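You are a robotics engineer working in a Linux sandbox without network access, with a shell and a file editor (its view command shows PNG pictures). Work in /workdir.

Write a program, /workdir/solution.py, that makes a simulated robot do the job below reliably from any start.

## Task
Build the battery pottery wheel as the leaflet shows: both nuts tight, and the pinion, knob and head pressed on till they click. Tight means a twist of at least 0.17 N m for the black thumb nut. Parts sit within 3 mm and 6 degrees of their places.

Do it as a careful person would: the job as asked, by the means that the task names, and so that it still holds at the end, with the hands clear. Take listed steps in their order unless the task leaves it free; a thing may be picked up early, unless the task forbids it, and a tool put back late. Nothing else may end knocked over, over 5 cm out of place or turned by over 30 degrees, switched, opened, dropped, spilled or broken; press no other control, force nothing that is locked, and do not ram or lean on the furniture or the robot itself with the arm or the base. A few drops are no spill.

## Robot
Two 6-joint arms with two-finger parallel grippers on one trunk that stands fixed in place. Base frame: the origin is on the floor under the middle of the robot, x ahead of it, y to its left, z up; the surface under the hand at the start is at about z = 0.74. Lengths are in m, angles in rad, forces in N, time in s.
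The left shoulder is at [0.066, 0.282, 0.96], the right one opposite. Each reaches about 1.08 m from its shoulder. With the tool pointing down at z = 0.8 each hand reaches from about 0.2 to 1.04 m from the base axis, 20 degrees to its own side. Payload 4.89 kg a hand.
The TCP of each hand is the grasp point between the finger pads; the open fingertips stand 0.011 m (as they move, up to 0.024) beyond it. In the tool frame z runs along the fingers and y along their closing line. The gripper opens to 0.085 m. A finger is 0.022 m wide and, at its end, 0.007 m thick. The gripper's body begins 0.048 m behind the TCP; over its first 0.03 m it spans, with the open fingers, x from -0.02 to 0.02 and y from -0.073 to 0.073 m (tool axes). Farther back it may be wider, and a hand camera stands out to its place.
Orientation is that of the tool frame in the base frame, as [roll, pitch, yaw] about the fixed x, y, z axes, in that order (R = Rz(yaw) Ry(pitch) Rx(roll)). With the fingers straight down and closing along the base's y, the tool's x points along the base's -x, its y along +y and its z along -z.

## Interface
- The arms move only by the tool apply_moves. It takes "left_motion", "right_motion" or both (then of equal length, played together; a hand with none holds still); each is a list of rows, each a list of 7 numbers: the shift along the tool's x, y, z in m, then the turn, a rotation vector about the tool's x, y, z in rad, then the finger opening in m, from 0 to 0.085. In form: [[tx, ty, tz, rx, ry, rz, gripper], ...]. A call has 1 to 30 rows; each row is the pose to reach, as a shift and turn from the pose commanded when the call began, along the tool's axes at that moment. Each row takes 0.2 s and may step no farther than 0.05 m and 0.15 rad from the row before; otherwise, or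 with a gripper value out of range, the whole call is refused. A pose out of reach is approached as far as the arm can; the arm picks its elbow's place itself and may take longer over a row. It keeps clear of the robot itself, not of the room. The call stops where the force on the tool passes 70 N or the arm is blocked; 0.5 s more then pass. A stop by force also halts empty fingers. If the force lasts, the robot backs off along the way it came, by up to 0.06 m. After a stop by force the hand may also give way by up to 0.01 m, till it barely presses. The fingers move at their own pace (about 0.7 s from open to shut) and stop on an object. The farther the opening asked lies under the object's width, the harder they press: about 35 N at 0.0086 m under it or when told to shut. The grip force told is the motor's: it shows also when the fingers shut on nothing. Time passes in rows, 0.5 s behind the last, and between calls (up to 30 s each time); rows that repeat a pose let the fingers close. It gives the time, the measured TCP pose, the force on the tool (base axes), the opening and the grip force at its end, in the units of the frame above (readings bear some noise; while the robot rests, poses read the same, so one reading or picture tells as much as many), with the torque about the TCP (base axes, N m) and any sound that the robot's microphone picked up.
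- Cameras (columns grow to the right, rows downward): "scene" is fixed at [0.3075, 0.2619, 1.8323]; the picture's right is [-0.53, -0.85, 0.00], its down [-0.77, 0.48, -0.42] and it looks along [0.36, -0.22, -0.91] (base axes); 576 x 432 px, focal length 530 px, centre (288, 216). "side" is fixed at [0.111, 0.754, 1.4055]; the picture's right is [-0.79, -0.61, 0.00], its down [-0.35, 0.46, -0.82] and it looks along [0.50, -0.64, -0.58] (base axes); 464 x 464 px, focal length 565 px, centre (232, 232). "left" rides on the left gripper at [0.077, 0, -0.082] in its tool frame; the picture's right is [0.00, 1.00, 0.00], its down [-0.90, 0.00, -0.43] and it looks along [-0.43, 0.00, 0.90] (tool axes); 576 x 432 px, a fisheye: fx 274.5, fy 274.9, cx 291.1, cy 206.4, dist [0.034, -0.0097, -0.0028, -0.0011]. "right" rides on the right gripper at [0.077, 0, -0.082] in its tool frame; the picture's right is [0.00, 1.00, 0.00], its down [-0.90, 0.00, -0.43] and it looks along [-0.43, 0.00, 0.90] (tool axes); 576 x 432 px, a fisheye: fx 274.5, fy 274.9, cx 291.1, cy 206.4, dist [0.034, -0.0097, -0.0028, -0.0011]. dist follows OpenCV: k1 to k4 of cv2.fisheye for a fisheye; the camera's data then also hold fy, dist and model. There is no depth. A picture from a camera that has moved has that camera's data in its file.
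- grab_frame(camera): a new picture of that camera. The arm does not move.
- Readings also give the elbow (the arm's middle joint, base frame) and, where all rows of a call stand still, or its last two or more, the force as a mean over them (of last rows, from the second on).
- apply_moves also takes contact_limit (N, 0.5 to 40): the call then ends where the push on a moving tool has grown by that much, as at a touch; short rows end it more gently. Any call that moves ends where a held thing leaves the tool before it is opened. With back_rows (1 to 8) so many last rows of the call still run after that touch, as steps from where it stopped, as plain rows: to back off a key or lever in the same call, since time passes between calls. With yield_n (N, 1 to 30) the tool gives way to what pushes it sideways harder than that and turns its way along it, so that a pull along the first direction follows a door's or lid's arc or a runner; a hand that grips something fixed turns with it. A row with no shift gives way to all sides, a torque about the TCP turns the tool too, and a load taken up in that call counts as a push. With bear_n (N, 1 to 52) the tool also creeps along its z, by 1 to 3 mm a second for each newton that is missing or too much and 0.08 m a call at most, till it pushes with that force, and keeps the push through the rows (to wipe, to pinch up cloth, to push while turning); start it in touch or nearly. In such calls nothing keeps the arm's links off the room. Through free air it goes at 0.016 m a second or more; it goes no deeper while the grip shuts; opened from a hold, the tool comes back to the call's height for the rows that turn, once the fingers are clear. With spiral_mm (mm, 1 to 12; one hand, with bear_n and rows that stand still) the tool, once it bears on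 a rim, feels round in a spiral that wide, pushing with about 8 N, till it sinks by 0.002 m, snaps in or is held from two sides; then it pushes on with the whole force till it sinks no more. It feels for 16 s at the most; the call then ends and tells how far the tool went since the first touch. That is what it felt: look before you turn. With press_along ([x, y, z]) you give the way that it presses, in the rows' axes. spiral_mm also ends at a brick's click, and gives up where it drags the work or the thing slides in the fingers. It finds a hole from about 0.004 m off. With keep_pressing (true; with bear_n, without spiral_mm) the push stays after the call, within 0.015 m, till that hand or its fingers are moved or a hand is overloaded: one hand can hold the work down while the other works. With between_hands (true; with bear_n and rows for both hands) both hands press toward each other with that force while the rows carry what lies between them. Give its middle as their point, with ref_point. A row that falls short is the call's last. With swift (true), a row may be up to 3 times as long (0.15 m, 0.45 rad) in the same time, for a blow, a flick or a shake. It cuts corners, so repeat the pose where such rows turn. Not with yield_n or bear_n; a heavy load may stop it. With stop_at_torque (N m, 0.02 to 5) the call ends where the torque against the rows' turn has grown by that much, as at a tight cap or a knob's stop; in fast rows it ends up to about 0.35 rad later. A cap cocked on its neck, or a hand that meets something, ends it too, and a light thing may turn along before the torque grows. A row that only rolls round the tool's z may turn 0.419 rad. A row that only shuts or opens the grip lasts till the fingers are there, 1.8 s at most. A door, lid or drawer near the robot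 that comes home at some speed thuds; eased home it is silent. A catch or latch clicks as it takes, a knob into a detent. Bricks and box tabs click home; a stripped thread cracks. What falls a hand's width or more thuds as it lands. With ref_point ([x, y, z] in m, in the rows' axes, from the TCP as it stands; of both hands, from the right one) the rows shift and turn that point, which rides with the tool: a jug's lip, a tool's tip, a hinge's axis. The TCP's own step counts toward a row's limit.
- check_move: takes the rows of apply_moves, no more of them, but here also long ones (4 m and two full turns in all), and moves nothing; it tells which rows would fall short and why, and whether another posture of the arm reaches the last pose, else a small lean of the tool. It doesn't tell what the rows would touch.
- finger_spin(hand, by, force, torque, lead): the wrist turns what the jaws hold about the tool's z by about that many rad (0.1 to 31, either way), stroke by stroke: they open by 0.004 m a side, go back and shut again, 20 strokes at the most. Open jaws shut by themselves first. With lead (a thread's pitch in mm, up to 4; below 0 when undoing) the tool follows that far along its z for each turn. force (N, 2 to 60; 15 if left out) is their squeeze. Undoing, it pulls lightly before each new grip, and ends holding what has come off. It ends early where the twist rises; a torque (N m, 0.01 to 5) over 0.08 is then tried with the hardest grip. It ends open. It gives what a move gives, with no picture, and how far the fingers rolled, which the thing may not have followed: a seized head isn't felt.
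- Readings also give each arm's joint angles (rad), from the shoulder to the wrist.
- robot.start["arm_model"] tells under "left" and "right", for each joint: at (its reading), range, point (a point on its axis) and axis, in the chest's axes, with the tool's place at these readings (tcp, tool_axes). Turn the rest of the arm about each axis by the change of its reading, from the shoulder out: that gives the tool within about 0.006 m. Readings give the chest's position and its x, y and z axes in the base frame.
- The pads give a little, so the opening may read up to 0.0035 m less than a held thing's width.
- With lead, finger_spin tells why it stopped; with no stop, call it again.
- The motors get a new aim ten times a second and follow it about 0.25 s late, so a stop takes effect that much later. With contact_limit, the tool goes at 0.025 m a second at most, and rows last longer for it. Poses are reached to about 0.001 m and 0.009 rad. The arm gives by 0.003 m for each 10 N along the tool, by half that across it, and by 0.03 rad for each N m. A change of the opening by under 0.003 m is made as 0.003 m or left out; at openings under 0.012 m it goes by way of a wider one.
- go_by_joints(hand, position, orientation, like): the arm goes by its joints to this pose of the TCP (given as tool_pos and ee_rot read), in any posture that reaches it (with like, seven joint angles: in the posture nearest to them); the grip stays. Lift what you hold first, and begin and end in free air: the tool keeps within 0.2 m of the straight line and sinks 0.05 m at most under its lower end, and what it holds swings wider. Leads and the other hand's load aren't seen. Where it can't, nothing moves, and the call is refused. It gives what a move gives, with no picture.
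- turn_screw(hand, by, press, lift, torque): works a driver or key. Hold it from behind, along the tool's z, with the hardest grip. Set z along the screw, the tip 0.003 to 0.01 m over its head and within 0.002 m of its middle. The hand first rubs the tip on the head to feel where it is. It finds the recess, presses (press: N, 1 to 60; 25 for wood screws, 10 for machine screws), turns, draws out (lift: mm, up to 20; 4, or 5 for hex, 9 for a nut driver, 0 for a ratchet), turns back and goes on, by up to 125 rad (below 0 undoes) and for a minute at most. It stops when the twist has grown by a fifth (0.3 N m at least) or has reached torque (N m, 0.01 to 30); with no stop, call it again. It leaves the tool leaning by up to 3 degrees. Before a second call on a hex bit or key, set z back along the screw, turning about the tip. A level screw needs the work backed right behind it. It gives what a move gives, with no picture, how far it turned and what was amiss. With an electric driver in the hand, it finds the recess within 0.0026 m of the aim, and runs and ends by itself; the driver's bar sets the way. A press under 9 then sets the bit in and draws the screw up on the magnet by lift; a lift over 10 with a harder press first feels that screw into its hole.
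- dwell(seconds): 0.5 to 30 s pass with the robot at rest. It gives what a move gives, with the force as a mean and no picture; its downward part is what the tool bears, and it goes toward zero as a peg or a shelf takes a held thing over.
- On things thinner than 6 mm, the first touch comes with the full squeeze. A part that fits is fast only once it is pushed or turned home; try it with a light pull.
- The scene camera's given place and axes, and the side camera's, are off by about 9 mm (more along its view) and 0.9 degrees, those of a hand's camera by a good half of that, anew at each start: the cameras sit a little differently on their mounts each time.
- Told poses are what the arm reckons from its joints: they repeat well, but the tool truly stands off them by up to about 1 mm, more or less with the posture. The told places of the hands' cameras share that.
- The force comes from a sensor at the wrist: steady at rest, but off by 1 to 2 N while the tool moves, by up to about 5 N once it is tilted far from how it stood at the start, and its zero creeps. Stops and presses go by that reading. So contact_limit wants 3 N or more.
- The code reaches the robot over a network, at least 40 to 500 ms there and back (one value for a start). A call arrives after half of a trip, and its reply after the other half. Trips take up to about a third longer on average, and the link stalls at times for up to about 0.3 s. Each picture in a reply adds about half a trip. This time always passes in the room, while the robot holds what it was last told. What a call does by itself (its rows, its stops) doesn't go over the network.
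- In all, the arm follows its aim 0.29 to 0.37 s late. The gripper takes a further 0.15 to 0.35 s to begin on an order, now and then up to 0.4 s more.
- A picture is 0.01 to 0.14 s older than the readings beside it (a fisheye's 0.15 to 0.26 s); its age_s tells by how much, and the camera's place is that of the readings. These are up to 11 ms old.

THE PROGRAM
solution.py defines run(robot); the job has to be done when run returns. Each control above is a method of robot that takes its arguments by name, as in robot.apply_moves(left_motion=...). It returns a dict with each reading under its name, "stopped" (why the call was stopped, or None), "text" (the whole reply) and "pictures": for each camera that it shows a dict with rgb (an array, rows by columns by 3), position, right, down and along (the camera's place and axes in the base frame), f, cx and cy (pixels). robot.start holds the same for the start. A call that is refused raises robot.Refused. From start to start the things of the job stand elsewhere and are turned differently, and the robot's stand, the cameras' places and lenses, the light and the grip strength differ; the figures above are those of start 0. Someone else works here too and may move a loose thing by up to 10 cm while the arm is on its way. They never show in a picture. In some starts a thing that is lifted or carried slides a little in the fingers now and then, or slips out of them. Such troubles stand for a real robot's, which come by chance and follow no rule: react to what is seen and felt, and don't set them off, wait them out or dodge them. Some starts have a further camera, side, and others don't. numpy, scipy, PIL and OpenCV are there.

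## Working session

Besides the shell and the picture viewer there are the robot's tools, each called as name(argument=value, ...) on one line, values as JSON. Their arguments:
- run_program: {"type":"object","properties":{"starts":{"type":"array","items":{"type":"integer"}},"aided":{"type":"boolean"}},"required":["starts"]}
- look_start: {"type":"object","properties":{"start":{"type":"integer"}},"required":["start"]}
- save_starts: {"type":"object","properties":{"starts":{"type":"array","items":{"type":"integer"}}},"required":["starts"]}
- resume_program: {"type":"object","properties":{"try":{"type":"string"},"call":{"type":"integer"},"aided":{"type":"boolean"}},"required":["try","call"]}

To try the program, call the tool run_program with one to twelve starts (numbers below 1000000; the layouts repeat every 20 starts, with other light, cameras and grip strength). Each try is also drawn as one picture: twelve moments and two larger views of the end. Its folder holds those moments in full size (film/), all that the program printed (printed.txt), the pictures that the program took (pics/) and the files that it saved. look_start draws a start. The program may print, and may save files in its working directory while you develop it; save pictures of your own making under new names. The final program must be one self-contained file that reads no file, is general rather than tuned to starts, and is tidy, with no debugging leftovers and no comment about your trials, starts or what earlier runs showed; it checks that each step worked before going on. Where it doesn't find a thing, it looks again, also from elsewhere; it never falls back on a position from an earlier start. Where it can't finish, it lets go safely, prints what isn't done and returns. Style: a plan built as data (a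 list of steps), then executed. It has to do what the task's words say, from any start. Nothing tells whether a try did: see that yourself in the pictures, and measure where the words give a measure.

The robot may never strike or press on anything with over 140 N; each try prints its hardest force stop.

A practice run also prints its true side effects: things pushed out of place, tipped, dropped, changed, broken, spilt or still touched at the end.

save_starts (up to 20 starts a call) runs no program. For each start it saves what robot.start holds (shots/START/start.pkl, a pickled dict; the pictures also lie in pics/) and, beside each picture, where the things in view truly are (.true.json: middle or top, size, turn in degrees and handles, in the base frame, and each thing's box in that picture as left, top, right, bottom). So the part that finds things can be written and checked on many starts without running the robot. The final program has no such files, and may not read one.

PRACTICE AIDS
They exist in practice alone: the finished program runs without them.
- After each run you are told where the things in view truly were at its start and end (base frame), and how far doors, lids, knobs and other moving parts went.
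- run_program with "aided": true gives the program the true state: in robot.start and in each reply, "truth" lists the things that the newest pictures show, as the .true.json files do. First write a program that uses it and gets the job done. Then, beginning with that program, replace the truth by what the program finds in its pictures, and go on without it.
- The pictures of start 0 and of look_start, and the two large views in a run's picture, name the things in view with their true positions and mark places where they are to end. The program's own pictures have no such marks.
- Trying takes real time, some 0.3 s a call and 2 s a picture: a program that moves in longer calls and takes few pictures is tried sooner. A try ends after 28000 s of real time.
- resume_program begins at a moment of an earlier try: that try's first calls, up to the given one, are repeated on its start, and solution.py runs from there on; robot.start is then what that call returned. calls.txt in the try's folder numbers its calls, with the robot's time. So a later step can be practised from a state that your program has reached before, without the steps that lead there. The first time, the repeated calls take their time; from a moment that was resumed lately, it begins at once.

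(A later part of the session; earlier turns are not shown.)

```bash
cd /workdir; wc -l dev/src/*.py dev/*.py; ls runs tmp
```

```text
   220 dev/src/10_geometry.py
   122 dev/src/20_parts.py
   166 dev/src/30_vision.py
   168 dev/src/40_finding.py
   144 dev/src/50_hand.py
    50 dev/src/60_planning.py
   398 dev/src/70_builder.py
    26 dev/arm.py
    38 dev/ba.py
    55 dev/dims.py
    32 dev/geo.py
    47 dev/harness.py
    13 dev/mont.py
    37 dev/off.py
   189 dev/vis.py
  1268 dev/wheel.py
    36 dev/xlib.py
  3009 total
runs:
002_start0
003_start12
004_start12
005_start12
006_start0
006_start1
006_start2
006_start3
006_start4
006_start5
007_start0

tmp:
a.png
b.png
c.py
col.pkl
d.py
m.py
m12l.npy
m12r.npy
mounts.pkl
ms12.pkl
o1
o2
pq.pkl
r.py
tab.py
v.py
v2.py
v3.py
```

```bash
cd /workdir; cat dev/src/10_geometry.py dev/src/20_parts.py
```

```text
"""Builds the battery pottery wheel in the order of its leaflet.

The job is the list PLAN. Every part has a solid model, which is matched to the
pictures of the hand cameras to find the part on the table, in the fingers and
in its place. Models and PLAN are written in mm and degrees, all else in m and rad.
"""
from dataclasses import dataclass

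import cv2
import numpy as np
from numpy.linalg import inv, norm
from scipy.ndimage import maximum_filter
from scipy.spatial import cKDTree
from scipy.spatial.transform import Rotation

MM = 0.001
DEG = np.pi / 180
TABLE = 0.74


# ---------------------------------------------------------------- poses

def rot(vector):
    return cv2.Rodrigues(np.array(vector, float))[0]


def turn_of(pose):
    return Rotation.from_matrix(pose[:3, :3]).as_rotvec()


def frame(position=(0, 0, 0), axes=np.eye(3)):
    pose = np.eye(4)
    pose[:3, :3], pose[:3, 3] = axes, position
    return pose


def upright(x, y, z, yaw=0.0):
    return frame((x, y, z), rot([0, 0, yaw]))


def nudge(step):
    return frame(step[:3], rot(step[3:]))


def raised(pose, height):
    return frame((0, 0, height)) @ pose


def carry(pose, points):
    return np.asarray(points) @ pose[:3, :3].T + pose[:3, 3]


def yaw_of(pose):
    return np.arctan2(pose[1, 0], pose[0, 0])


def lean_of(pose):
    return np.arccos(np.clip(pose[2, 2], -1, 1))


def apart(a, b):
    """Distance between two poses in the plane of the table."""
    return norm(a[:2, 3] - b[:2, 3])


def wrap(angle, period=2 * np.pi):
    return (angle + period / 2) % period - period / 2


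def unit(vectors):
    return vectors / np.maximum(norm(vectors, axis=-1, keepdims=True), 1e-12)


def line(a, b, step):
    return np.linspace(a, b, int(norm(np.subtract(b, a)) / step) + 2)


def lattice(low, high, step):
    """A grid of points that fills a box, as an array with the coordinates last."""
    return np.stack(np.meshgrid(*[np.arange(a, b + 1e-9, step) for a, b in zip(low, high)], indexing='ij'), -1)


# ---------------------------------------------------------------- solids

class Lathe:
    """A solid of revolution about a vertical axis, given by its (radius, height) profile."""

    def __init__(self, colour, profile, at=(0, 0)):
        self.colour = colour
        self.profile = np.array(profile, float) * MM
        self.at = np.array([*at, 0.0]) * MM

    def hit(self, eye, rays):
        """Distance along each ray to the surface, and how level the surface is there."""
        (x, y, z), (dx, dy, dz) = eye - self.at, rays.T
        best, level = np.full(len(rays), np.inf), np.zeros(len(rays))
        for (r0, z0), (r1, z1) in zip(self.profile, self.profile[1:]):
            if z0 == z1:
                t = (z0 - z) / dz
                r = np.hypot(x + t * dx, y + t * dy)
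                found = [(t, (r - r0) * (r - r1) <= 0)]
            else:
                slope = (r1 - r0) / (z1 - z0)
                r = r0 + slope * (z - z0)
                a = dx * dx + dy * dy - (slope * dz) ** 2
                b = x * dx + y * dy - r * slope * dz
                square = b * b - a * (x * x + y * y - r * r)
                root = np.sqrt(np.maximum(square, 0))
                found = [(t, (square > 0) & ((z + t * dz - z0) * (z + t * dz - z1) <= 0))
                         for t in ((root - b) / a, (-root - b) / a)]
            for t, inside in found:
                nearer = inside & (t > 0) & (t < best)
                best[nearer], level[nearer] = t[nearer], abs(r1 - r0) / np.hypot(r1 - r0, z1 - z0)
        return best, level

    def curves(self, eye, step):
        """The edges and the silhouette as they are seen from the eye."""
        x, y, z = eye - self.at
        for r, height in np.unique(self.profile, axis=0):
            if r > 0:
                a = np.linspace(0, 2 * np.pi, max(12, int(2 * np.pi * r / step)) + 1)
                yield self.at + np.c_[r * np.cos(a), r * np.sin(a), np.full_like(a, height)]
        for (r0, z0), (r1, z1) in zip(self.profile, self.profile[1:]):
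            if z1 > z0:
                cosine = (r0 + (r1 - r0) * (z - z0) / (z1 - z0)) / (np.hypot(x, y) + 1e-9)
                for side in (-1, 1) if abs(cosine) < 1 else ():
                    a = np.arctan2(y, x) + side * np.arccos(cosine)
                    ends = [[(r + 2e-5) * np.cos(a), (r + 2e-5) * np.sin(a), h] for r, h in ((r0, z0), (r1, z1))]
                    yield self.at + line(*ends, step)


class Gear(Lathe):
    """A toothed disc with one tooth on its x axis; only the outline of the teeth is drawn."""

    def __init__(self, colour, teeth, root, tip):
        pitch = (root + tip) / 2
        super().__init__(colour, [(0, 0), (pitch, 0), (pitch, 6.8), (0, 6.8)])
        tooth = np.array([root - 1.9j, tip - 1.1j, tip + 1.1j, root + 1.9j])
        rim = np.outer(np.exp(2j * np.pi * np.arange(teeth + 1) / teeth), tooth).ravel()[:-3]
        self.rim = np.c_[rim.real, rim.imag, np.full(len(rim), 6.8)] * MM

    def curves(self, eye, step):
        yield self.rim


class Prism:
    """A prism on a convex, counter-clockwise outline, with its top drawn in by `inset` (one figure, or x and y)."""

    def __init__(self, colour, corners, bottom, top, inset=0):
        self.colour = colour
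        corners, ones = np.array(corners, float), np.ones(len(corners))
        outward = unit(np.roll(corners, -1, 0) - corners) @ [[0, -1], [1, 0]]
        previous = np.roll(outward, 1, 0)
        mitre = (outward + previous) / (1 + (outward * previous).sum(1, keepdims=True))
        self.rims = np.c_[corners, bottom * ones] * MM, np.c_[corners - mitre * inset, top * ones] * MM
        walls = unit(np.c_[outward * (top - bottom), (outward ** 2 * inset).sum(1)])
        self.normals = np.r_[walls, [[0, 0, -1], [0, 0, 1]]]
        self.offsets = np.r_[(walls * self.rims[0]).sum(1), -bottom * MM, top * MM]

    def hit(self, eye, rays):
        rate = self.normals @ rays.T + 1e-15
        t = (self.offsets - self.normals @ eye)[:, None] / rate
        enter, leave = np.where(rate < 0, t, 0), np.where(rate > 0, t, np.inf).min(0)
        face, enter = enter.argmax(0), enter.max(0)
        return np.where(enter < leave, enter, np.inf), abs(self.normals[face, 2])

    def curves(self, eye, step):
        for rim in self.rims:
            yield from (line(a, b, step) for a, b in zip(rim, np.roll(rim, -1, 0)))
        yield from (line(a, b, step) for a, b in zip(*self.rims))

    def distance(self, points):
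        """How far the points lie outside; less than zero inside."""
        return (self.normals @ points.T - self.offsets[:, None]).max(0)


def rod(colour, steps, bottom=0, bore=0, at=(0, 0)):
    """A stack of cylinders, each given as (radius, top)."""
    profile = [(bore, bottom)]
    for radius, top in steps:
        profile += [(radius, profile[-1][1]), (radius, top)]
    profile.append((bore, profile[-1][1]))
    return Lathe(colour, profile + profile[:1] * (bore > 0), at)


def box(colour, x, y, length, width, bottom, top, inset=0):
    corners = [(x + i * length / 2, y + j * width / 2) for i, j in ((-1, -1), (1, -1), (1, 1), (-1, 1))]
    return Prism(colour, corners, bottom, top, inset)


def pocket(colour, x, y, length, width, bottom, top, wall=2.1):
    return [side for s in (-1, 1) for side in (
        box(colour, x + s * (length + wall) / 2, y, wall, width + 2 * wall, bottom, top),
        box(colour, x, y + s * (width + wall) / 2, length + 2 * wall, wall, bottom, top))]


def cast(scene, eye, rays):
    """Follows rays into a list of (solids, pose).

    Gives for each the distance, the number of the solid met (-1 for none) and how level it is there.
    """
    depth, which, level = np.full(len(rays), np.inf), np.full(len(rays), -1), np.ones(len(rays))
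    number = 0
    for solids, pose in scene:
        local_eye, local_rays = carry(inv(pose), eye), rays @ pose[:3, :3] + 1e-12
        for solid in solids:
            t, flat = solid.hit(local_eye, local_rays)
            nearer = t < depth
            depth[nearer], which[nearer], level[nearer] = t[nearer], number, flat[nearer]
            number += 1
    return depth, which, level


def outline(solids, eye, step):
    """Points on the edges of the solids, and the edges' directions there."""
    curves = [curve for solid in solids for curve in solid.curves(eye, step)]
    return (np.concatenate([(c[1:] + c[:-1]) / 2 for c in curves]),
            np.concatenate([unit(np.diff(c, axis=0)) for c in curves]))


# ---------------------------------------------------------------- the parts and the plan

# How each material looks on a level face and on a wall, at the brightness at which the table looks like WOOD.
WOOD = np.array([176, 130, 89])
COLOURS = {
    'black': ((88, 80, 72), (38, 30, 24)), 'grey': ((109, 107, 104), (66, 62, 58)),
    'white': ((252, 246, 238), (170, 148, 122)), 'steel': ((183, 165, 150), (80, 73, 68)),
    'tin': ((192, 176, 160), (113, 81, 53)), 'brass': ((220, 168, 64), (105, 60, 8)),
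    'red': ((240, 84, 72), (135, 35, 25)), 'orange': ((250, 130, 72), (165, 66, 24)),
    'yellow': ((238, 196, 60), (155, 105, 15)), 'green': ((181, 231, 191), (99, 120, 88)),
    'teal': ((74, 177, 172), (42, 100, 88)), 'blue': ((83, 112, 182), (42, 55, 86)),
    'purple': ((160, 126, 178), (125, 94, 138)), 'hole': ((25, 35, 25), (25, 35, 25)),
    'print': ((250, 244, 235), (225, 215, 200)),
}


@dataclass(eq=False)
class Part:
    name: str
    solids: list
    width: float = 0        # between the pads
    tips: float = 0         # height of the fingertips over the part's foot
    held_at: tuple = (0, 0)
    jaws: tuple = None      # allowed directions of the closing line; None is any
    period: float = 0       # turn after which the part looks the same; 0 if it is round

    def __post_init__(self):
        above = np.array([0.0, 0.0, 2.0])
        edges = outline(self.solids, above, 4 * MM)[0]
        self.low, self.high = edges.min(0), edges.max(0)
        self.middle, self.height = (self.low + self.high) / 2, self.high[2]
        self.radius = norm(edges[:, :2], axis=1).max()
        rays = unit(lattice(self.low * [1, 1, 0], self.high * [1, 1, 0], 12 * MM).reshape(-1, 3) - above)
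        depth = cast([(self.solids, np.eye(4))], above, rays)[0]
        self.cloud = np.r_[edges, (above + rays * depth[:, None])[np.isfinite(depth)]]


SPINDLE, IDLER_PIN, MOTOR_RING, CONTROL_POCKET = (-35, 0), (1.8, 17.2), (27.5, 24.05), (62, -30)
BATTERY_POCKET, PEG, STUDS = (10, -36.2), (36.3, 34.1), ((80, 45), (-80, -45))

CHASSIS = Part('chassis', [
    box('grey', 0, 0, 190, 120, 0, 9.8), box('grey', 0, 0, 184, 114, 9.8, 13), box('grey', 0, 0, 184, 114, 13, 15, 2.3),
    *pocket('grey', *BATTERY_POCKET, 50.5, 28.5, 15, 23), box('red', 28.1, -36.2, 12.5, 25.5, 15, 15.2),
    *pocket('grey', *CONTROL_POCKET, 32.5, 26.3, 15, 21.7), rod('grey', [(16.2, 23)], 15, 13.6, MOTOR_RING),
    rod('grey', [(9, 34.3)], 15, at=SPINDLE), rod('steel', [(3.9, 65.5)], 34.3, at=SPINDLE),
    rod('steel', [(3, 57)], 15, at=IDLER_PIN),
    *[rod('grey', [(5.9, 62)], 15, at=at) for at in STUDS], *[rod('steel', [(3, 72)], 62, at=at) for at in STUDS],
], period=360)
CONTROL = Part('speed control', [box('blue', 0, 0, 30, 24, 0, 21.3), rod('steel', [(4.1, 50.5), (2.5, 59.5)], 21.3)],
               width=24, tips=9, jaws=(90,), period=180)
BATTERY = Part('battery pack', [box('white', -6, 0, 36, 26, 0, 18), box('red', 18, 0, 12, 26, 0, 18)],
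               width=26, tips=10, jaws=(90,), period=360)
MOTOR = Part('motor', [rod('tin', [(12.7, 26.3)]), rod('steel', [(2.1, 36)], 26.3)], width=25.4, tips=12)
PINION = Part('pinion', [Gear('red', 10, 7, 11.7), rod('red', [(7.2, 16)], 6.8)], width=14.4, tips=9.5, period=36)
BEARING = Part('thrust bearing', [rod('brass', [(12, 9)], bore=4.7)], width=24, tips=2)
SLEEVE = Part('spacer sleeve', [rod('black', [(7.3, 28)], bore=3.5)], width=14.6, tips=15)
IDLER = Part('idler gear', [Gear('yellow', 16, 13.4, 18.1), rod('yellow', [(8, 16.5)], 6.8, 3.4)],
             width=16, tips=9.5, period=22.5)
SPINDLE_GEAR = Part('spindle gear', [Gear('white', 24, 21.1, 25.6), rod('white', [(7.9, 38), (4.9, 47)], 6.8)],
                    width=15.8, tips=22, period=15)
COVER = Part('cover', [
    box('green', 0, 0, 190, 120, 0, 53.7), rod('green', [(16.8, 70)], 53.7, 8.8, SPINDLE),
    rod('green', [(4.6, 68)], 53.7, at=PEG), rod('hole', [(5.55, 53.8)], 53.7, at=CONTROL_POCKET),
    *[rod('hole', [(3.7, 53.8)], 53.7, at=at) for at in STUDS],
], width=33.6, tips=56, held_at=SPINDLE, jaws=(0, 15, -15, 30, -30, 45, -45), period=360)
KNOB = Part('speed knob', [rod('white', [(13, 15)])], width=26, tips=3)
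NUTS = [Part('thumb nut', [rod('black', [(12.5, 13)], bore=3.3)], width=25, tips=3) for _ in STUDS]
PAN = Part('slip pan', [
    Lathe('purple', [(18.6, 0), (43, 0), (50, 27), (46.8, 27), (40.6, 3), (21.7, 3), (21.7, 13), (18.6, 13), (18.6, 0)]),
], width=43.4, tips=5)
HEAD = Part('wheel head', [rod('orange', [(8, 13), (27.8, 21)])], width=55.6, tips=11.5)
POST = Part('guide post', [rod('teal', [(9.3, 46), (5, 62)])], width=18.6, tips=30)
GUIDE_ARM = Part('guide arm', [
    rod('teal', [(10.5, 14)], bore=5.5),
    Prism('teal', [(8.5, -6.35), (45.2, -6.35), (55.7, -2), (55.7, 2), (45.2, 6.35), (8.5, 6.35)], 0, 11.7),
], width=21, tips=3, jaws=(90,), period=360)
LEAFLET = Part('leaflet', [box('print', 0, 0, 272, 410, 0, 260, inset=(135, 0))], period=360)


@dataclass(eq=False)
class Step:
    part: Part
    onto: Part              # the part that receives it
    at: tuple               # its place on the chassis
    height: float           # of its foot once it is home
    entry: float            # height at which its foot first meets something
    finish: str = 'set'     # 'set', 'click' or 'tighten'
    yaw: float = 0
    meshes: Part = None

    @property
    def seat(self):
        return upright(self.at[0] * MM, self.at[1] * MM, self.height * MM, self.yaw * DEG)

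    @property
    def rise(self):
        """Height over the seat from which the part is lowered."""
        return (self.entry - self.height) * MM + GAP


TOWARD_HEAD = np.degrees(np.arctan2(SPINDLE[1] - PEG[1], SPINDLE[0] - PEG[0]))

PLAN = [
    Step(CONTROL, CHASSIS, CONTROL_POCKET, 16, 22),
    Step(BATTERY, CHASSIS, BATTERY_POCKET, 16, 23),
    Step(MOTOR, CHASSIS, MOTOR_RING, 16, 23),
    Step(PINION, MOTOR, MOTOR_RING, 44, 52, 'click'),
    Step(BEARING, CHASSIS, SPINDLE, 35, 66),
    Step(SLEEVE, CHASSIS, IDLER_PIN, 16, 59),
    Step(IDLER, CHASSIS, IDLER_PIN, 44, 59, meshes=PINION),
    Step(SPINDLE_GEAR, CHASSIS, SPINDLE, 44, 66, meshes=IDLER),
    Step(COVER, CHASSIS, (0, 0), 10.7, 91),
    Step(KNOB, CONTROL, CONTROL_POCKET, 68, 76, 'click'),
    Step(NUTS[0], CHASSIS, STUDS[0], 64.5, 72, 'tighten'),
    Step(NUTS[1], CHASSIS, STUDS[1], 64.5, 72, 'tighten'),
    Step(PAN, COVER, SPINDLE, 64.5, 91),
    Step(HEAD, SPINDLE_GEAR, SPINDLE, 82.5, 91, 'click'),
    Step(POST, COVER, PEG, 64.5, 79),
    Step(GUIDE_ARM, POST, PEG, 110.5, 127, yaw=TOWARD_HEAD),
]
```

```bash
cd /workdir; cat dev/src/30_vision.py dev/src/40_finding.py
```

```text
# ---------------------------------------------------------------- pictures

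STRESS_HUE = 1.3 * np.eye(3) - 0.6 / 3      # weighs changes of hue more than changes of brightness


def tip_reach(opening):
    """How far the fingertips stand beyond the TCP at this opening."""
    return np.sqrt(0.057 ** 2 - (opening / 2 - 0.0067) ** 2) - 0.0326


def gripper(opening):
    """Boxes that enclose the fingers and the gripper's body, in the tool frame."""
    half, tip = opening / 2 / MM, tip_reach(opening) / MM
    fingers = [link for s in (-1, 1) for link in (
        box('black', 0, s * (half + 4), 22.5, 8, tip - 20, tip),
        box('black', 0, s * (half + 7), 22.5, 14, tip - 42, tip - 20),
        box('black', 0, s * (half + 19), 40, 38, -70, tip - 35))]
    return fingers + [box('black', 0, 0, 76, 130, -160, -50)]


def sample(image, pixels):
    flat = pixels.reshape(-1, 2).astype(np.float32)
    rows = np.zeros((len(flat) // 1024 + 1, 1024, 2), np.float32)
    rows.reshape(-1, 2)[:len(flat)] = flat
    values = cv2.remap(image, rows, None, cv2.INTER_LINEAR, borderMode=cv2.BORDER_REPLICATE)
    return values.reshape(-1, *image.shape[2:])[:len(flat)].reshape(*pixels.shape[:-1], *image.shape[2:])


def told_pose(picture):
    u, _, vt = np.linalg.svd(np.c_[picture['right'], picture['down'], picture['along']])
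    return frame(picture['position'], u @ vt)


class View:
    """A picture of a hand's fisheye camera, with the fingers that stand in it."""

    def __init__(self, picture, told, mount, tool, opening):
        self.rgb = picture['rgb']
        self.told, self.pose, self.tool = told, told @ mount, tool
        self.fingers = (gripper(opening), tool)
        self.focal = np.array([picture['f'], picture['fy']])
        self.centre = np.array([picture['cx'], picture['cy']])
        self.distortion = [*picture['dist'][::-1], 1]
        red, green, blue = np.moveaxis(self.rgb + 1.0, -1, 0)
        wooden = (abs(red / green - 1.35) < 0.15) & (abs(blue / green - 0.68) < 0.15) & (green > 70)
        self.gain = np.median(self.rgb[wooden], axis=0) / WOOD if wooden.mean() > 0.03 else np.ones(3)
        smooth = cv2.GaussianBlur((self.rgb @ STRESS_HUE).astype(np.float32), (0, 0), 0.6)
        self.slopes = [cv2.Scharr(smooth, -1, 1 - k, k, scale=1 / 32) for k in (0, 1)]

    @property
    def eye(self):
        return self.pose[:3, 3]

    def pixels(self, local):
        across = np.maximum(np.hypot(local[..., 0], local[..., 1]), 1e-9)
        angle = np.arctan2(across, local[..., 2])
        scale = angle * np.polyval(self.distortion, angle * angle) / across
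        return self.centre + self.focal * local[..., :2] * scale[..., None]

    def project(self, points):
        return self.pixels(carry(inv(self.pose), points))

    def rays(self, pixels):
        flat = (pixels - self.centre) / self.focal
        angle = bent = norm(flat, axis=-1, keepdims=True)
        for _ in range(4):
            angle = bent / np.polyval(self.distortion, angle * angle)
        return np.concatenate([unit(flat) * np.sin(angle), np.cos(angle)], -1) @ self.pose[:3, :3].T

    def inside(self, pixels):
        framed = ((pixels > 3) & (pixels < np.array(self.rgb.shape[1::-1]) - 4)).all(-1)
        return framed & (norm(pixels - self.centre, axis=-1) < 1.03 * self.focal[0])

    def shows(self, points, others=()):
        """Which of the points are in the picture and hidden neither by the fingers nor by other things."""
        depth = cast([self.fingers, *others], self.eye, unit(points - self.eye))[0]
        return self.inside(self.project(points)) & (depth > norm(points - self.eye, axis=1) - 0.4 * MM)

    def window(self, part, pose, margin):
        """Corners of the rectangle of pixels round a part."""
        pixels = self.project(carry(pose, part.cloud))
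        return pixels.min(0) - margin, pixels.max(0) + margin

    def paint(self, scene, pixels):
        """The colours that a scene on the table should give at these pixels, and the solids seen there."""
        _, which, level = cast(scene, self.eye, self.rays(pixels))
        faces = np.array([COLOURS[solid.colour] for solids, _ in scene for solid in solids] + [(WOOD, WOOD)])[which]
        return np.minimum((faces[:, 1] + level[:, None] * (faces[:, 0] - faces[:, 1])) * self.gain, 255), which

    def edges(self, model, others):
        """The edges of a model that show in this view: points, normals and the step in colour across them."""
        scene, points, tangents = [*model, *others], [], []
        for solids, pose in model:
            step = max(MM, norm(pose[:3, 3] - self.eye) * 2.5 / self.focal[0])
            local_points, local_tangents = outline(solids, carry(inv(pose), self.eye), step)
            points.append(carry(pose, local_points))
            tangents.append(local_tangents @ pose[:3, :3].T)
        points, tangents = np.concatenate(points), np.concatenate(tangents)
        pixels, seen = self.project(points), self.shows(points, scene)
        normals = unit(self.project(points + 0.1 * MM * tangents) - pixels) @ [[0, 1], [-1, 0]]
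        points, pixels, normals = points[seen], pixels[seen], normals[seen]
        sides = self.paint(scene, np.r_[pixels + 0.7 * normals, pixels - 0.7 * normals])[0]
        steps = (sides[:len(points)] - sides[len(points):]) @ STRESS_HUE
        plain = norm(steps, axis=1) > 15
        return points[plain], normals[plain], unit(steps[plain])

    def contrast(self, pixels, normals, steps):
        """Strength of the edges at these pixels, as far as they run and change colour as expected."""
        gx, gy = (sample(slope, pixels) for slope in self.slopes)
        agreeing = np.maximum(((gx * normals[..., :1] + gy * normals[..., 1:]) * steps).sum(-1), 0)
        return agreeing ** 3 / ((gx * gx + gy * gy).sum(-1) + 1e-6)

    def nearest_edge(self, pixels, normals, steps, reach):
        """Offset along each normal to the best edge within about `reach` pixels, and its weight."""
        offsets = np.arange(-np.ceil(4 * reach) - 2, np.ceil(4 * reach) + 3) / 2
        strength = self.contrast(pixels[:, None] + offsets[:, None] * normals[:, None], normals[:, None], steps[:, None])
        before, peak, after = strength[:, :-2], strength[:, 1:-1], strength[:, 2:]
        merit = peak * (peak >= before) * (peak > after) * np.exp(-0.5 * (offsets[1:-1] / reach) ** 2)
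        best = np.arange(len(pixels)), merit.argmax(1)
        before, peak, after, found = before[best], peak[best], after[best], merit[best] > 0
        offset = found * (offsets[best[1] + 1] + 0.25 * (before - after) / np.minimum(before - 2 * peak + after, -1e-6))
        return offset, found * peak ** 2 / (peak ** 2 + 16) / (1 + (1.5 * offset / reach) ** 2)


def fit(views, model, spread, others=(), reaches=(3, 2, 1.5, 1, 1), mount_spread=None):
    """Moves a model, a list of (solids, pose), as one body until its edges lie on those in the views.

    `spread` tells how far the six coordinates of its first member may be expected to change. With
    `mount_spread` the camera's error on its mount is solved for too, and is put into the views.
    Returns the first member's pose and the share of the model's edges that the views bear out.
    """
    spread = np.r_[spread, np.zeros(6) if mount_spread is None else mount_spread]
    start, free, state = model[0][1], np.flatnonzero(spread), np.zeros(12)

    def pixels(view, points, state):
        camera = view.pose if mount_spread is None else view.told @ nudge(state[6:])
        return view.pixels(carry(inv(camera) @ start @ nudge(state[:6]), points))

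    if mount_spread is not None:
        mount = inv(views[0].told) @ views[0].pose
        state[6:] = *mount[:3, 3], *turn_of(mount)
    for reach in reaches:
        now = start @ nudge(state[:6])
        normal = np.diag(spread[free] ** -2.0)
        pull, weights = -normal @ state[free], []
        for view in views:
            points, normals, steps = view.edges([(solids, now @ inv(start) @ pose) for solids, pose in model], others)
            points = carry(inv(now), points)
            at = pixels(view, points, state)
            offset, weight = view.nearest_edge(at, normals, steps, reach)
            rates = np.array([((pixels(view, points, state + 1e-6 * np.eye(12)[i]) - at) * normals).sum(1) * 1e6
                              for i in free])
            normal, pull = normal + (rates * weight) @ rates.T, pull + rates @ (weight * offset)
            weights.append(weight)
        state[free] += np.linalg.solve(normal, pull)
        for view in views if mount_spread is not None else ():
            view.pose = view.told @ nudge(state[6:])
    weights = np.concatenate(weights)
    return start @ nudge(state[:6]), weights.sum() / (len(weights) + 5)


def sliding(part, distance, angle=0.15):
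    """The spread of a part that stands on a level face."""
    return [distance, distance, 0, 0, 0, angle * (part.period > 0)]


# ---------------------------------------------------------------- finding things

def likeness(seen, expected):
    """How well colours agree, from 0 to 1. Shade counts for little, hue for much."""
    ratio = np.log(seen + np.float32(35)) - np.log(expected + np.float32(35))
    shade = ratio.mean(-1)
    hue = ((ratio - shade[..., None]) ** 2).sum(-1)
    return np.exp(-0.5 * (hue / 0.11 ** 2 + (shade / np.where(shade < 0, 0.4, 0.25)) ** 2))


def likeness_to(view, colours, seen):
    """Likeness to the best of the named materials."""
    faces = [np.minimum(face * view.gain, 255) for colour in colours for face in COLOURS[colour]]
    return np.max([likeness(seen, face.astype(np.float32)) for face in faces], axis=0)


class Backdrop:
    """A view at half size, and how well the table and the things already known explain each pixel."""

    def __init__(self, view, known):
        self.view = view
        self.seen = cv2.pyrDown(view.rgb).astype(np.float32)
        pixels = lattice((0, 0), np.array(self.seen.shape[:2]) - 1, 1)[..., ::-1] * 2
        rays = view.rays(pixels)
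        self.explained = likeness(self.seen, WOOD * view.gain)
        self.open = view.inside(pixels)
        self.open &= cast([view.fingers], view.eye, rays.reshape(-1, 3))[1].reshape(self.open.shape) < 0
        for part, pose in known:
            low, high = view.window(part, pose, 6)
            near = ((pixels >= low) & (pixels <= high)).all(-1)
            covered = np.zeros(near.shape, np.uint8)
            covered[near] = cast([(part.solids, pose)], view.eye, rays[near])[1] >= 0
            covered = cv2.dilate(covered, np.ones((3, 3))) > 0
            fits = 1 if part is LEAFLET else likeness_to(view, {s.colour for s in part.solids}, self.seen[covered])
            self.explained[covered] = np.maximum(self.explained[covered], fits)

    def novelty(self, colours):
        """For each pixel, the chance that it shows one of the materials where none is known to be."""
        fits = likeness_to(self.view, colours, self.seen)
        return (fits / (fits + self.explained + 0.03)).astype(np.float32)


def candidates(backdrops, part, points, count):
    """Of a lattice of points, those on which the views agree that something of the part's colour is there."""
    total, weight = 0, 0.3
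    for backdrop in backdrops:
        view = backdrop.view
        size = min((part.high - part.low)[:2]) / 2 * view.focal[0] / 2 / (view.eye[2] - TABLE)
        novelty, shown = backdrop.novelty([part.solids[0].colour]), backdrop.open.astype(np.float32)
        inner, outer = (cv2.GaussianBlur(novelty * shown, (0, 0), k * size)
                        / (cv2.GaussianBlur(shown, (0, 0), k * size) + 0.01) for k in (0.5, 1.5))
        pixels = view.project(points)
        trust = sample(shown, pixels / 2) * view.inside(pixels) * unit(view.eye - points)[..., 2] ** 4
        total, weight = total + trust * sample(inner - 0.7 * outer, pixels / 2), weight + trust
    votes = total / weight
    peaks = (votes == maximum_filter(votes, 7)) & (votes > max(0.03, 0.25 * votes.max()))
    return points[peaks][np.argsort(-votes[peaks])[:count]]


class Trial:
    """Rates poses of a part near one point by how its colours fill its silhouette, and only that."""

    def __init__(self, backdrops, part, point, others):
        self.part, self.patches = part, []
        reach = norm(part.high - part.middle) * 1.2 + 10 * MM
        for backdrop in backdrops:
            view = backdrop.view
            radius = reach * view.focal[0] / norm(point - view.eye)
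            pixels = view.project(point) + lattice((-radius, -radius), (radius, radius), max(1, radius / 22)).reshape(-1, 2)
            pixels = pixels[view.inside(pixels) & (sample(backdrop.open.astype(np.float32), pixels / 2) > 0.9)]
            rays, seen = view.rays(pixels), sample(view.rgb.astype(np.float32), pixels)
            explained = sample(backdrop.explained.astype(np.float32), pixels / 2)
            fits = {colour: likeness_to(view, [colour], seen) for colour in {s.colour for s in part.solids}}
            chances = np.array([fits[s.colour] / (fits[s.colour] + explained + 0.03) for s in part.solids])
            self.patches.append((view.eye, rays, cast(others, view.eye, rays)[0], chances))

    def gain(self, pose):
        total = 0
        for eye, rays, hidden_beyond, chances in self.patches:
            depth, which, _ = cast([(self.part.solids, pose)], eye, rays)
            shown = np.flatnonzero(depth < hidden_beyond)
            total += (chances[which[shown], shown] - 0.3).sum()
        return total

    def climb(self, pose, steps):
        """Improves a pose by shifts and by turns about the part's middle, in ever smaller steps."""
        best, middle = self.gain(pose), frame(self.part.middle)
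        for scale in (1, 0.5, 0.25):
            for _ in range(4):
                before = best
                for step in np.diag(steps)[np.flatnonzero(steps)] * scale:
                    for sign in (1, -1):
                        tried = pose @ middle @ nudge(sign * step) @ inv(middle)
                        gain = self.gain(tried)
                        if gain > best:
                            best, pose = gain, tried
                            break
                if best == before:
                    break
        return best, pose


def colour_match(views, part, pose, others):
    """How far a part's silhouette has its colours while the border round it has not, from 0 to 1."""
    inner, border = [], []
    for view in views:
        low, high = view.window(part, pose, 8)
        grid = lattice(low, high, max(1, (high - low).max() / 70))
        pixels = grid.reshape(-1, 2)
        rays, seen = view.rays(pixels), sample(view.rgb.astype(np.float32), pixels)
        which = cast([(part.solids, pose), *others], view.eye, rays)[1]
        own = (which >= 0) & (which < len(part.solids))
        clear = view.inside(pixels) & (cast([view.fingers], view.eye, rays)[1] < 0)
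        wooden = likeness(seen, WOOD * view.gain)
        behind = np.maximum(wooden, likeness(seen, view.paint(others, pixels)[0]))
        fits = likeness_to(view, {solid.colour for solid in part.solids}, seen)
        near, far = (maximum_filter(own.reshape(grid.shape[:2]), size).ravel() for size in (3, 9))
        inner.append((fits / (fits + wooden + 0.02))[own & clear])
        border.append((1 - fits / (fits + behind + 0.02))[far & ~near & clear])
    inner, border = (np.concatenate(values).sum() / (sum(map(len, values)) + 3) for values in (inner, border))
    return inner * border ** 2


def rate(views, part, pose, spread, others, **options):
    """Fits a part from a pose; gives how sure it is that the part is there, from 0 to 1, and the fitted pose."""
    toothed = isinstance(part.solids[0], Gear)
    pose, support = max((fit(views, [(part.solids, pose @ upright(0, 0, 0, phase * part.period * DEG))], spread, others, **options)
                         for phase in ((0, -1 / 3, 1 / 3) if toothed else (0,))), key=lambda result: result[1])
    return support * colour_match(views, part, pose, others), pose


def neighbours(known, part, pose):
    return [(thing.solids, at) for thing, at in known if thing is not part and apart(at, pose) < thing.radius + part.radius + 0.05]


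def best_views(backdrops, part, point, count=3):
    """The backdrops that show a place largest and from most nearly above."""
    def merit(backdrop):
        view = backdrop.view
        shown = view.shows(point + lattice((-1, -1, 0), (1, 1, 0), 1).reshape(-1, 3) * 0.6 * part.radius).mean()
        return shown ** 2 * (view.eye[2] - point[2]) / norm(view.eye - point) ** 2
    merits = np.array([merit(backdrop) for backdrop in backdrops])
    return [backdrops[i] for i in np.argsort(-merits)[:count] if merits[i] >= 0.2 * merits.max()]


def match_standing(backdrops, part, point, yaws, known):
    """The best (rating, pose) of a part that stands upright with its middle near a point."""
    chosen, others = best_views(backdrops, part, point), neighbours(known, part, frame(point))
    trial = Trial(chosen, part, point, others)
    starts = sorted((upright(*point, yaw) @ frame(-part.middle) for yaw in yaws), key=trial.gain)[-4:]
    steps = [part.radius / 6, part.radius / 6, 0, 0, 0, 0.15 * (part.period > 90)]
    pose = max((trial.climb(start, steps) for start in starts), key=lambda result: result[0])[1]
    reaches = (12, 8, 5, 3, 2, 1.5) if part.radius > 0.1 else (3, 2, 1.5, 1, 1)
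    return rate([backdrop.view for backdrop in chosen], part, pose, sliding(part, 0.01), others, reaches=reaches)


def find_standing(backdrops, part, area, known, level=TABLE):
    """(rating, pose) for each place in an area at which the part may be standing."""
    level += part.middle[2]
    if part is LEAFLET:
        points, yaws = lattice((0.95, -0.2, level), (1.1, 0.2, level), 0.15).reshape(-1, 3), [0]
    else:
        grid = lattice((*area[0], level), (*area[1], level), max(3 * MM, part.radius / 12))
        points = candidates(backdrops, part, grid, 3 if part.radius > 0.04 else 6)
        yaws = np.arange(0, part.period, 20) * DEG if part.period > 90 else [0]
    return [match_standing(backdrops, part, point, yaws, known) for point in points]
```

```bash
cd /workdir; cat dev/src/50_hand.py dev/src/60_planning.py
```

```text
# ---------------------------------------------------------------- the hands

WIDE_OPEN = 0.085
LONGEST_SPAN = 0.812        # from the shoulder to the first wrist joint
WRIST_RANGE = 2.95
CAMERA_AND_WRIST = [box('black', 72, 0, 76, 70, -135, -70), box('black', 0, 0, 130, 130, -310, -160)]


class Trouble(Exception):
    """Something went wrong with a step, which can be tried again."""


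class Lost(Trouble):
    """A thing is not where it was taken to be."""

    def __init__(self, part, pose):
        super().__init__(f'the {part.name} is not where it should be')
        self.part, self.near = part, pose[:2, 3]


class Hopeless(Exception):
    """The job cannot be finished."""


def tool_axes(heading, lean=0.0):
    """Fingers down, the camera looking toward `heading` and the fingertips leaning that way."""
    return rot([0, 0, heading]) @ rot([0, -lean, 0]) @ np.diag([-1.0, 1.0, -1.0])


def heading_of(tool):
    return np.arctan2(-tool[0, 1], tool[1, 1])


class Hand:
    """One arm with its gripper and camera. `pose` is the commanded pose of the TCP."""

    def __init__(self, robot, name):
        self.robot, self.name = robot, name
        self.side = 1 if name == 'left' else -1
        self.shoulder = np.array([0.06, 0.42 * self.side, 0.96])
        self.rest = frame((0.38, 0.56 * self.side, 1.0), tool_axes(0))
        self.mount = np.eye(4)      # from the camera's told pose to its true one
        self.height_error = 0.0     # of the told poses, against the table
        self.brackets = []          # the camera's told pose in the tool frame, from each picture
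        self.heard = ''             # all sounds since this was last cleared
        self.load = None            # the held part and its pose in the tool frame
        self.read(robot.start)
        self.pose = self.measured
        self.opening = min(self.width, WIDE_OPEN)

    def read(self, reply):
        self.reply = reply
        self.width = reply[f'{self.name}_gripper_width']
        self.heard += str(reply.get('heard', ''))

    @property
    def measured(self):
        axes = Rotation.from_euler('xyz', self.reply[f'{self.name}_ee_rot']).as_matrix()
        return raised(frame(self.reply[f'{self.name}_tool_pos'], axes), -self.height_error)

    def look(self):
        picture = self.robot.grab_frame(camera=self.name)['pictures'][self.name]
        told = raised(told_pose(picture), -self.height_error)
        self.brackets.append(inv(self.measured) @ told)
        bracket = np.mean(self.brackets, axis=0)
        u, _, vt = np.linalg.svd(bracket[:3, :3])
        self.pose = told @ inv(frame(bracket[:3, 3], u @ vt))
        return View(picture, told, self.mount, self.pose, min(self.width, WIDE_OPEN))

    def posture(self, pose):
        """The arm's span from shoulder to wrist, its bearing and the turn of its last joint at a pose."""
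        wrist = pose[:3, 3] - 0.242 * pose[:3, 2] - self.shoulder
        bearing = np.arctan2(wrist[1], wrist[0]) + self.side * np.arcsin(min(1, 0.134 / norm(wrist[:2])))
        across = np.array([-np.sin(bearing), np.cos(bearing), 0])
        link = unit(np.cross(pose[:3, 2], across))
        span = norm(wrist - 0.1 * link - across * (wrist @ across))
        return span, bearing, np.arctan2(link @ pose[:3, 1], -link @ pose[:3, 0])

    def reaches(self, pose, spare=0.0):
        span, _, twist = self.posture(pose)
        return span < LONGEST_SPAN - spare and abs(twist) < WRIST_RANGE and pose[1, 3] * self.side > -0.3

    def nearest_reached(self, pose):
        """The pose, drawn toward the shoulder as far as is needed to reach it."""
        inward = frame((*unit(self.shoulder[:2] - pose[:2, 3]) * 3 * MM, 0))
        while self.posture(pose)[0] > LONGEST_SPAN:
            pose = inward @ pose
        return pose

    def swing(self, start, end):
        """The turn about the vertical from one pose to another that stays within the wrist's range."""
        (_, bearing0, twist0), (_, bearing1, twist1) = self.posture(start), self.posture(end)
        return bearing1 - twist1 - bearing0 + twist0

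    def between(self, start, end, step=0.047):
        """Poses in rows' distance along the straight way from one pose to another."""
        shift, swing = end[:3, 3] - start[:3, 3], self.swing(start, end)
        rest = turn_of(inv(upright(0, 0, 0, swing) @ start) @ end)
        count = int(max(norm(shift) / step, (abs(swing) + norm(rest)) / 0.14)) + 1
        return [frame(start[:3, 3] + t * shift, rot([0, 0, t * swing]) @ start[:3, :3] @ rot(t * rest))
                for t in np.arange(1, count + 1) / count]

    def play(self, poses, **options):
        """Goes through the poses; returns why the motion was stopped, or None."""
        for first in range(0, len(poses), 22):
            start, part = self.pose, poses[first:first + 22]
            rows = [[*map(float, (*step[:3, 3], *turn_of(step), self.opening))] for step in inv(start) @ np.array(part)]
            self.read(self.robot.apply_moves(**{f'{self.name}_motion': rows}, **options))
            self.pose, measured = part[-1], self.measured
            error = inv(self.pose) @ measured
            if self.reply['stopped'] or 'bear_n' in options or 'yield_n' in options:
                self.pose = measured
                if self.reply['stopped']:
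                    return self.reply['stopped']
            elif norm(error[:3, 3]) > 6 * MM or norm(turn_of(error)) > 0.05:
                self.pose = measured
                return 'the arm fell short'
        return None

    def move(self, *poses, step=0.047, **options):
        """Goes straight from pose to pose, with a halt at each corner."""
        rows, start = [], self.pose
        for pose in poses:
            rows += rows[-1:] + self.between(start, pose, step)
            start = pose
        return self.play(rows, **options)

    def go(self, *poses, **options):
        """Like move, through free air."""
        stopped = self.move(*poses, **options)
        self.check_hold()
        if stopped:
            raise Trouble(f'the {self.name} hand did not get where it was sent: {stopped}')

    def check_hold(self):
        if self.load and self.width < self.load[0].width * MM - 6 * MM:
            part, self.load = self.load[0], None
            raise Lost(part, self.pose)

    def set_opening(self, opening):
        self.opening = float(np.clip(opening, 0, WIDE_OPEN))
        self.play([self.pose])


# ---------------------------------------------------------------- choosing grips and ways

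FINGER_ROOM = 12 * MM       # by which the jaws stand wider than a part that they go round
HOVER = 20 * MM             # of the fingertips over a part that is looked at
GAP = 8 * MM                # between a held part and what it is about to meet
LEANS = (0, 8 * DEG, 16 * DEG)      # a tool that leans outward reaches farther


def clearance(boxes, pose, points):
    """Least distance from the points to boxes that stand at a pose."""
    local = carry(inv(pose), points)
    local = local[(abs(local[:, :2]) < 0.2).all(1)]
    return min((solid.distance(local).min() for solid in boxes), default=1) if len(local) else 1


def grips(part, pose, lean):
    """The tool poses that hold a standing part; the second half is the first turned by half a turn."""
    jaws = np.arange(0, 180, 15) if part.jaws is None else np.array(part.jaws)
    tips = carry(pose, np.array([*part.held_at, part.tips + 11 * np.sin(lean)]) * MM)
    all_axes = [tool_axes(yaw_of(pose) + turn * DEG, lean) for turn in np.r_[jaws - 90, jaws + 90]]
    return [frame(tips - axes[:, 2] * tip_reach(part.width * MM), axes) for axes in all_axes]


def grip_costs(hand, part, poses, rise, points):
    """How awkward each grip is; infinite where the hand would hit something or cannot rise from it."""
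    boxes, costs = gripper(part.width * MM + FINGER_ROOM) + CAMERA_AND_WRIST, []
    for pose in poses:
        reached = hand.reaches(pose, 2 * MM) and hand.reaches(raised(pose, rise), 2 * MM)
        room = clearance(boxes, pose, points) if reached else 0
        span, _, twist = hand.posture(pose)
        costs.append(np.inf if room < 1.5 * MM else
                     0.02 / min(room, 0.02) + 0.25 * abs(twist) + 2 * (abs(twist) > 2.6) + span + 60 * max(0, span - 0.78))
    return np.array(costs)


def best_grips(hand, part, source, target, rise, points, leans):
    """The cheapest (cost, tool pose at the source, tool pose at the target) by which a hand can move a part."""
    best = (np.inf, None, None)
    for lean in leans:
        picks, places = grips(part, source, lean), grips(part, target, lean)
        costs = (grip_costs(hand, part, picks, part.height - part.tips * MM + HOVER, points)[:, None]
                 + grip_costs(hand, part, places, rise, points) + 20 * lean)
        if part.jaws is not None:
            same = np.eye(len(picks), dtype=bool)
            costs[~(same | np.roll(same, len(part.jaws), 0) & (part.period == 180))] = np.inf
        i, j = np.unravel_index(costs.argmin(), costs.shape)
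        best = min(best, (costs[i, j], picks[i], places[j]), key=lambda way: way[0])
    return best
```

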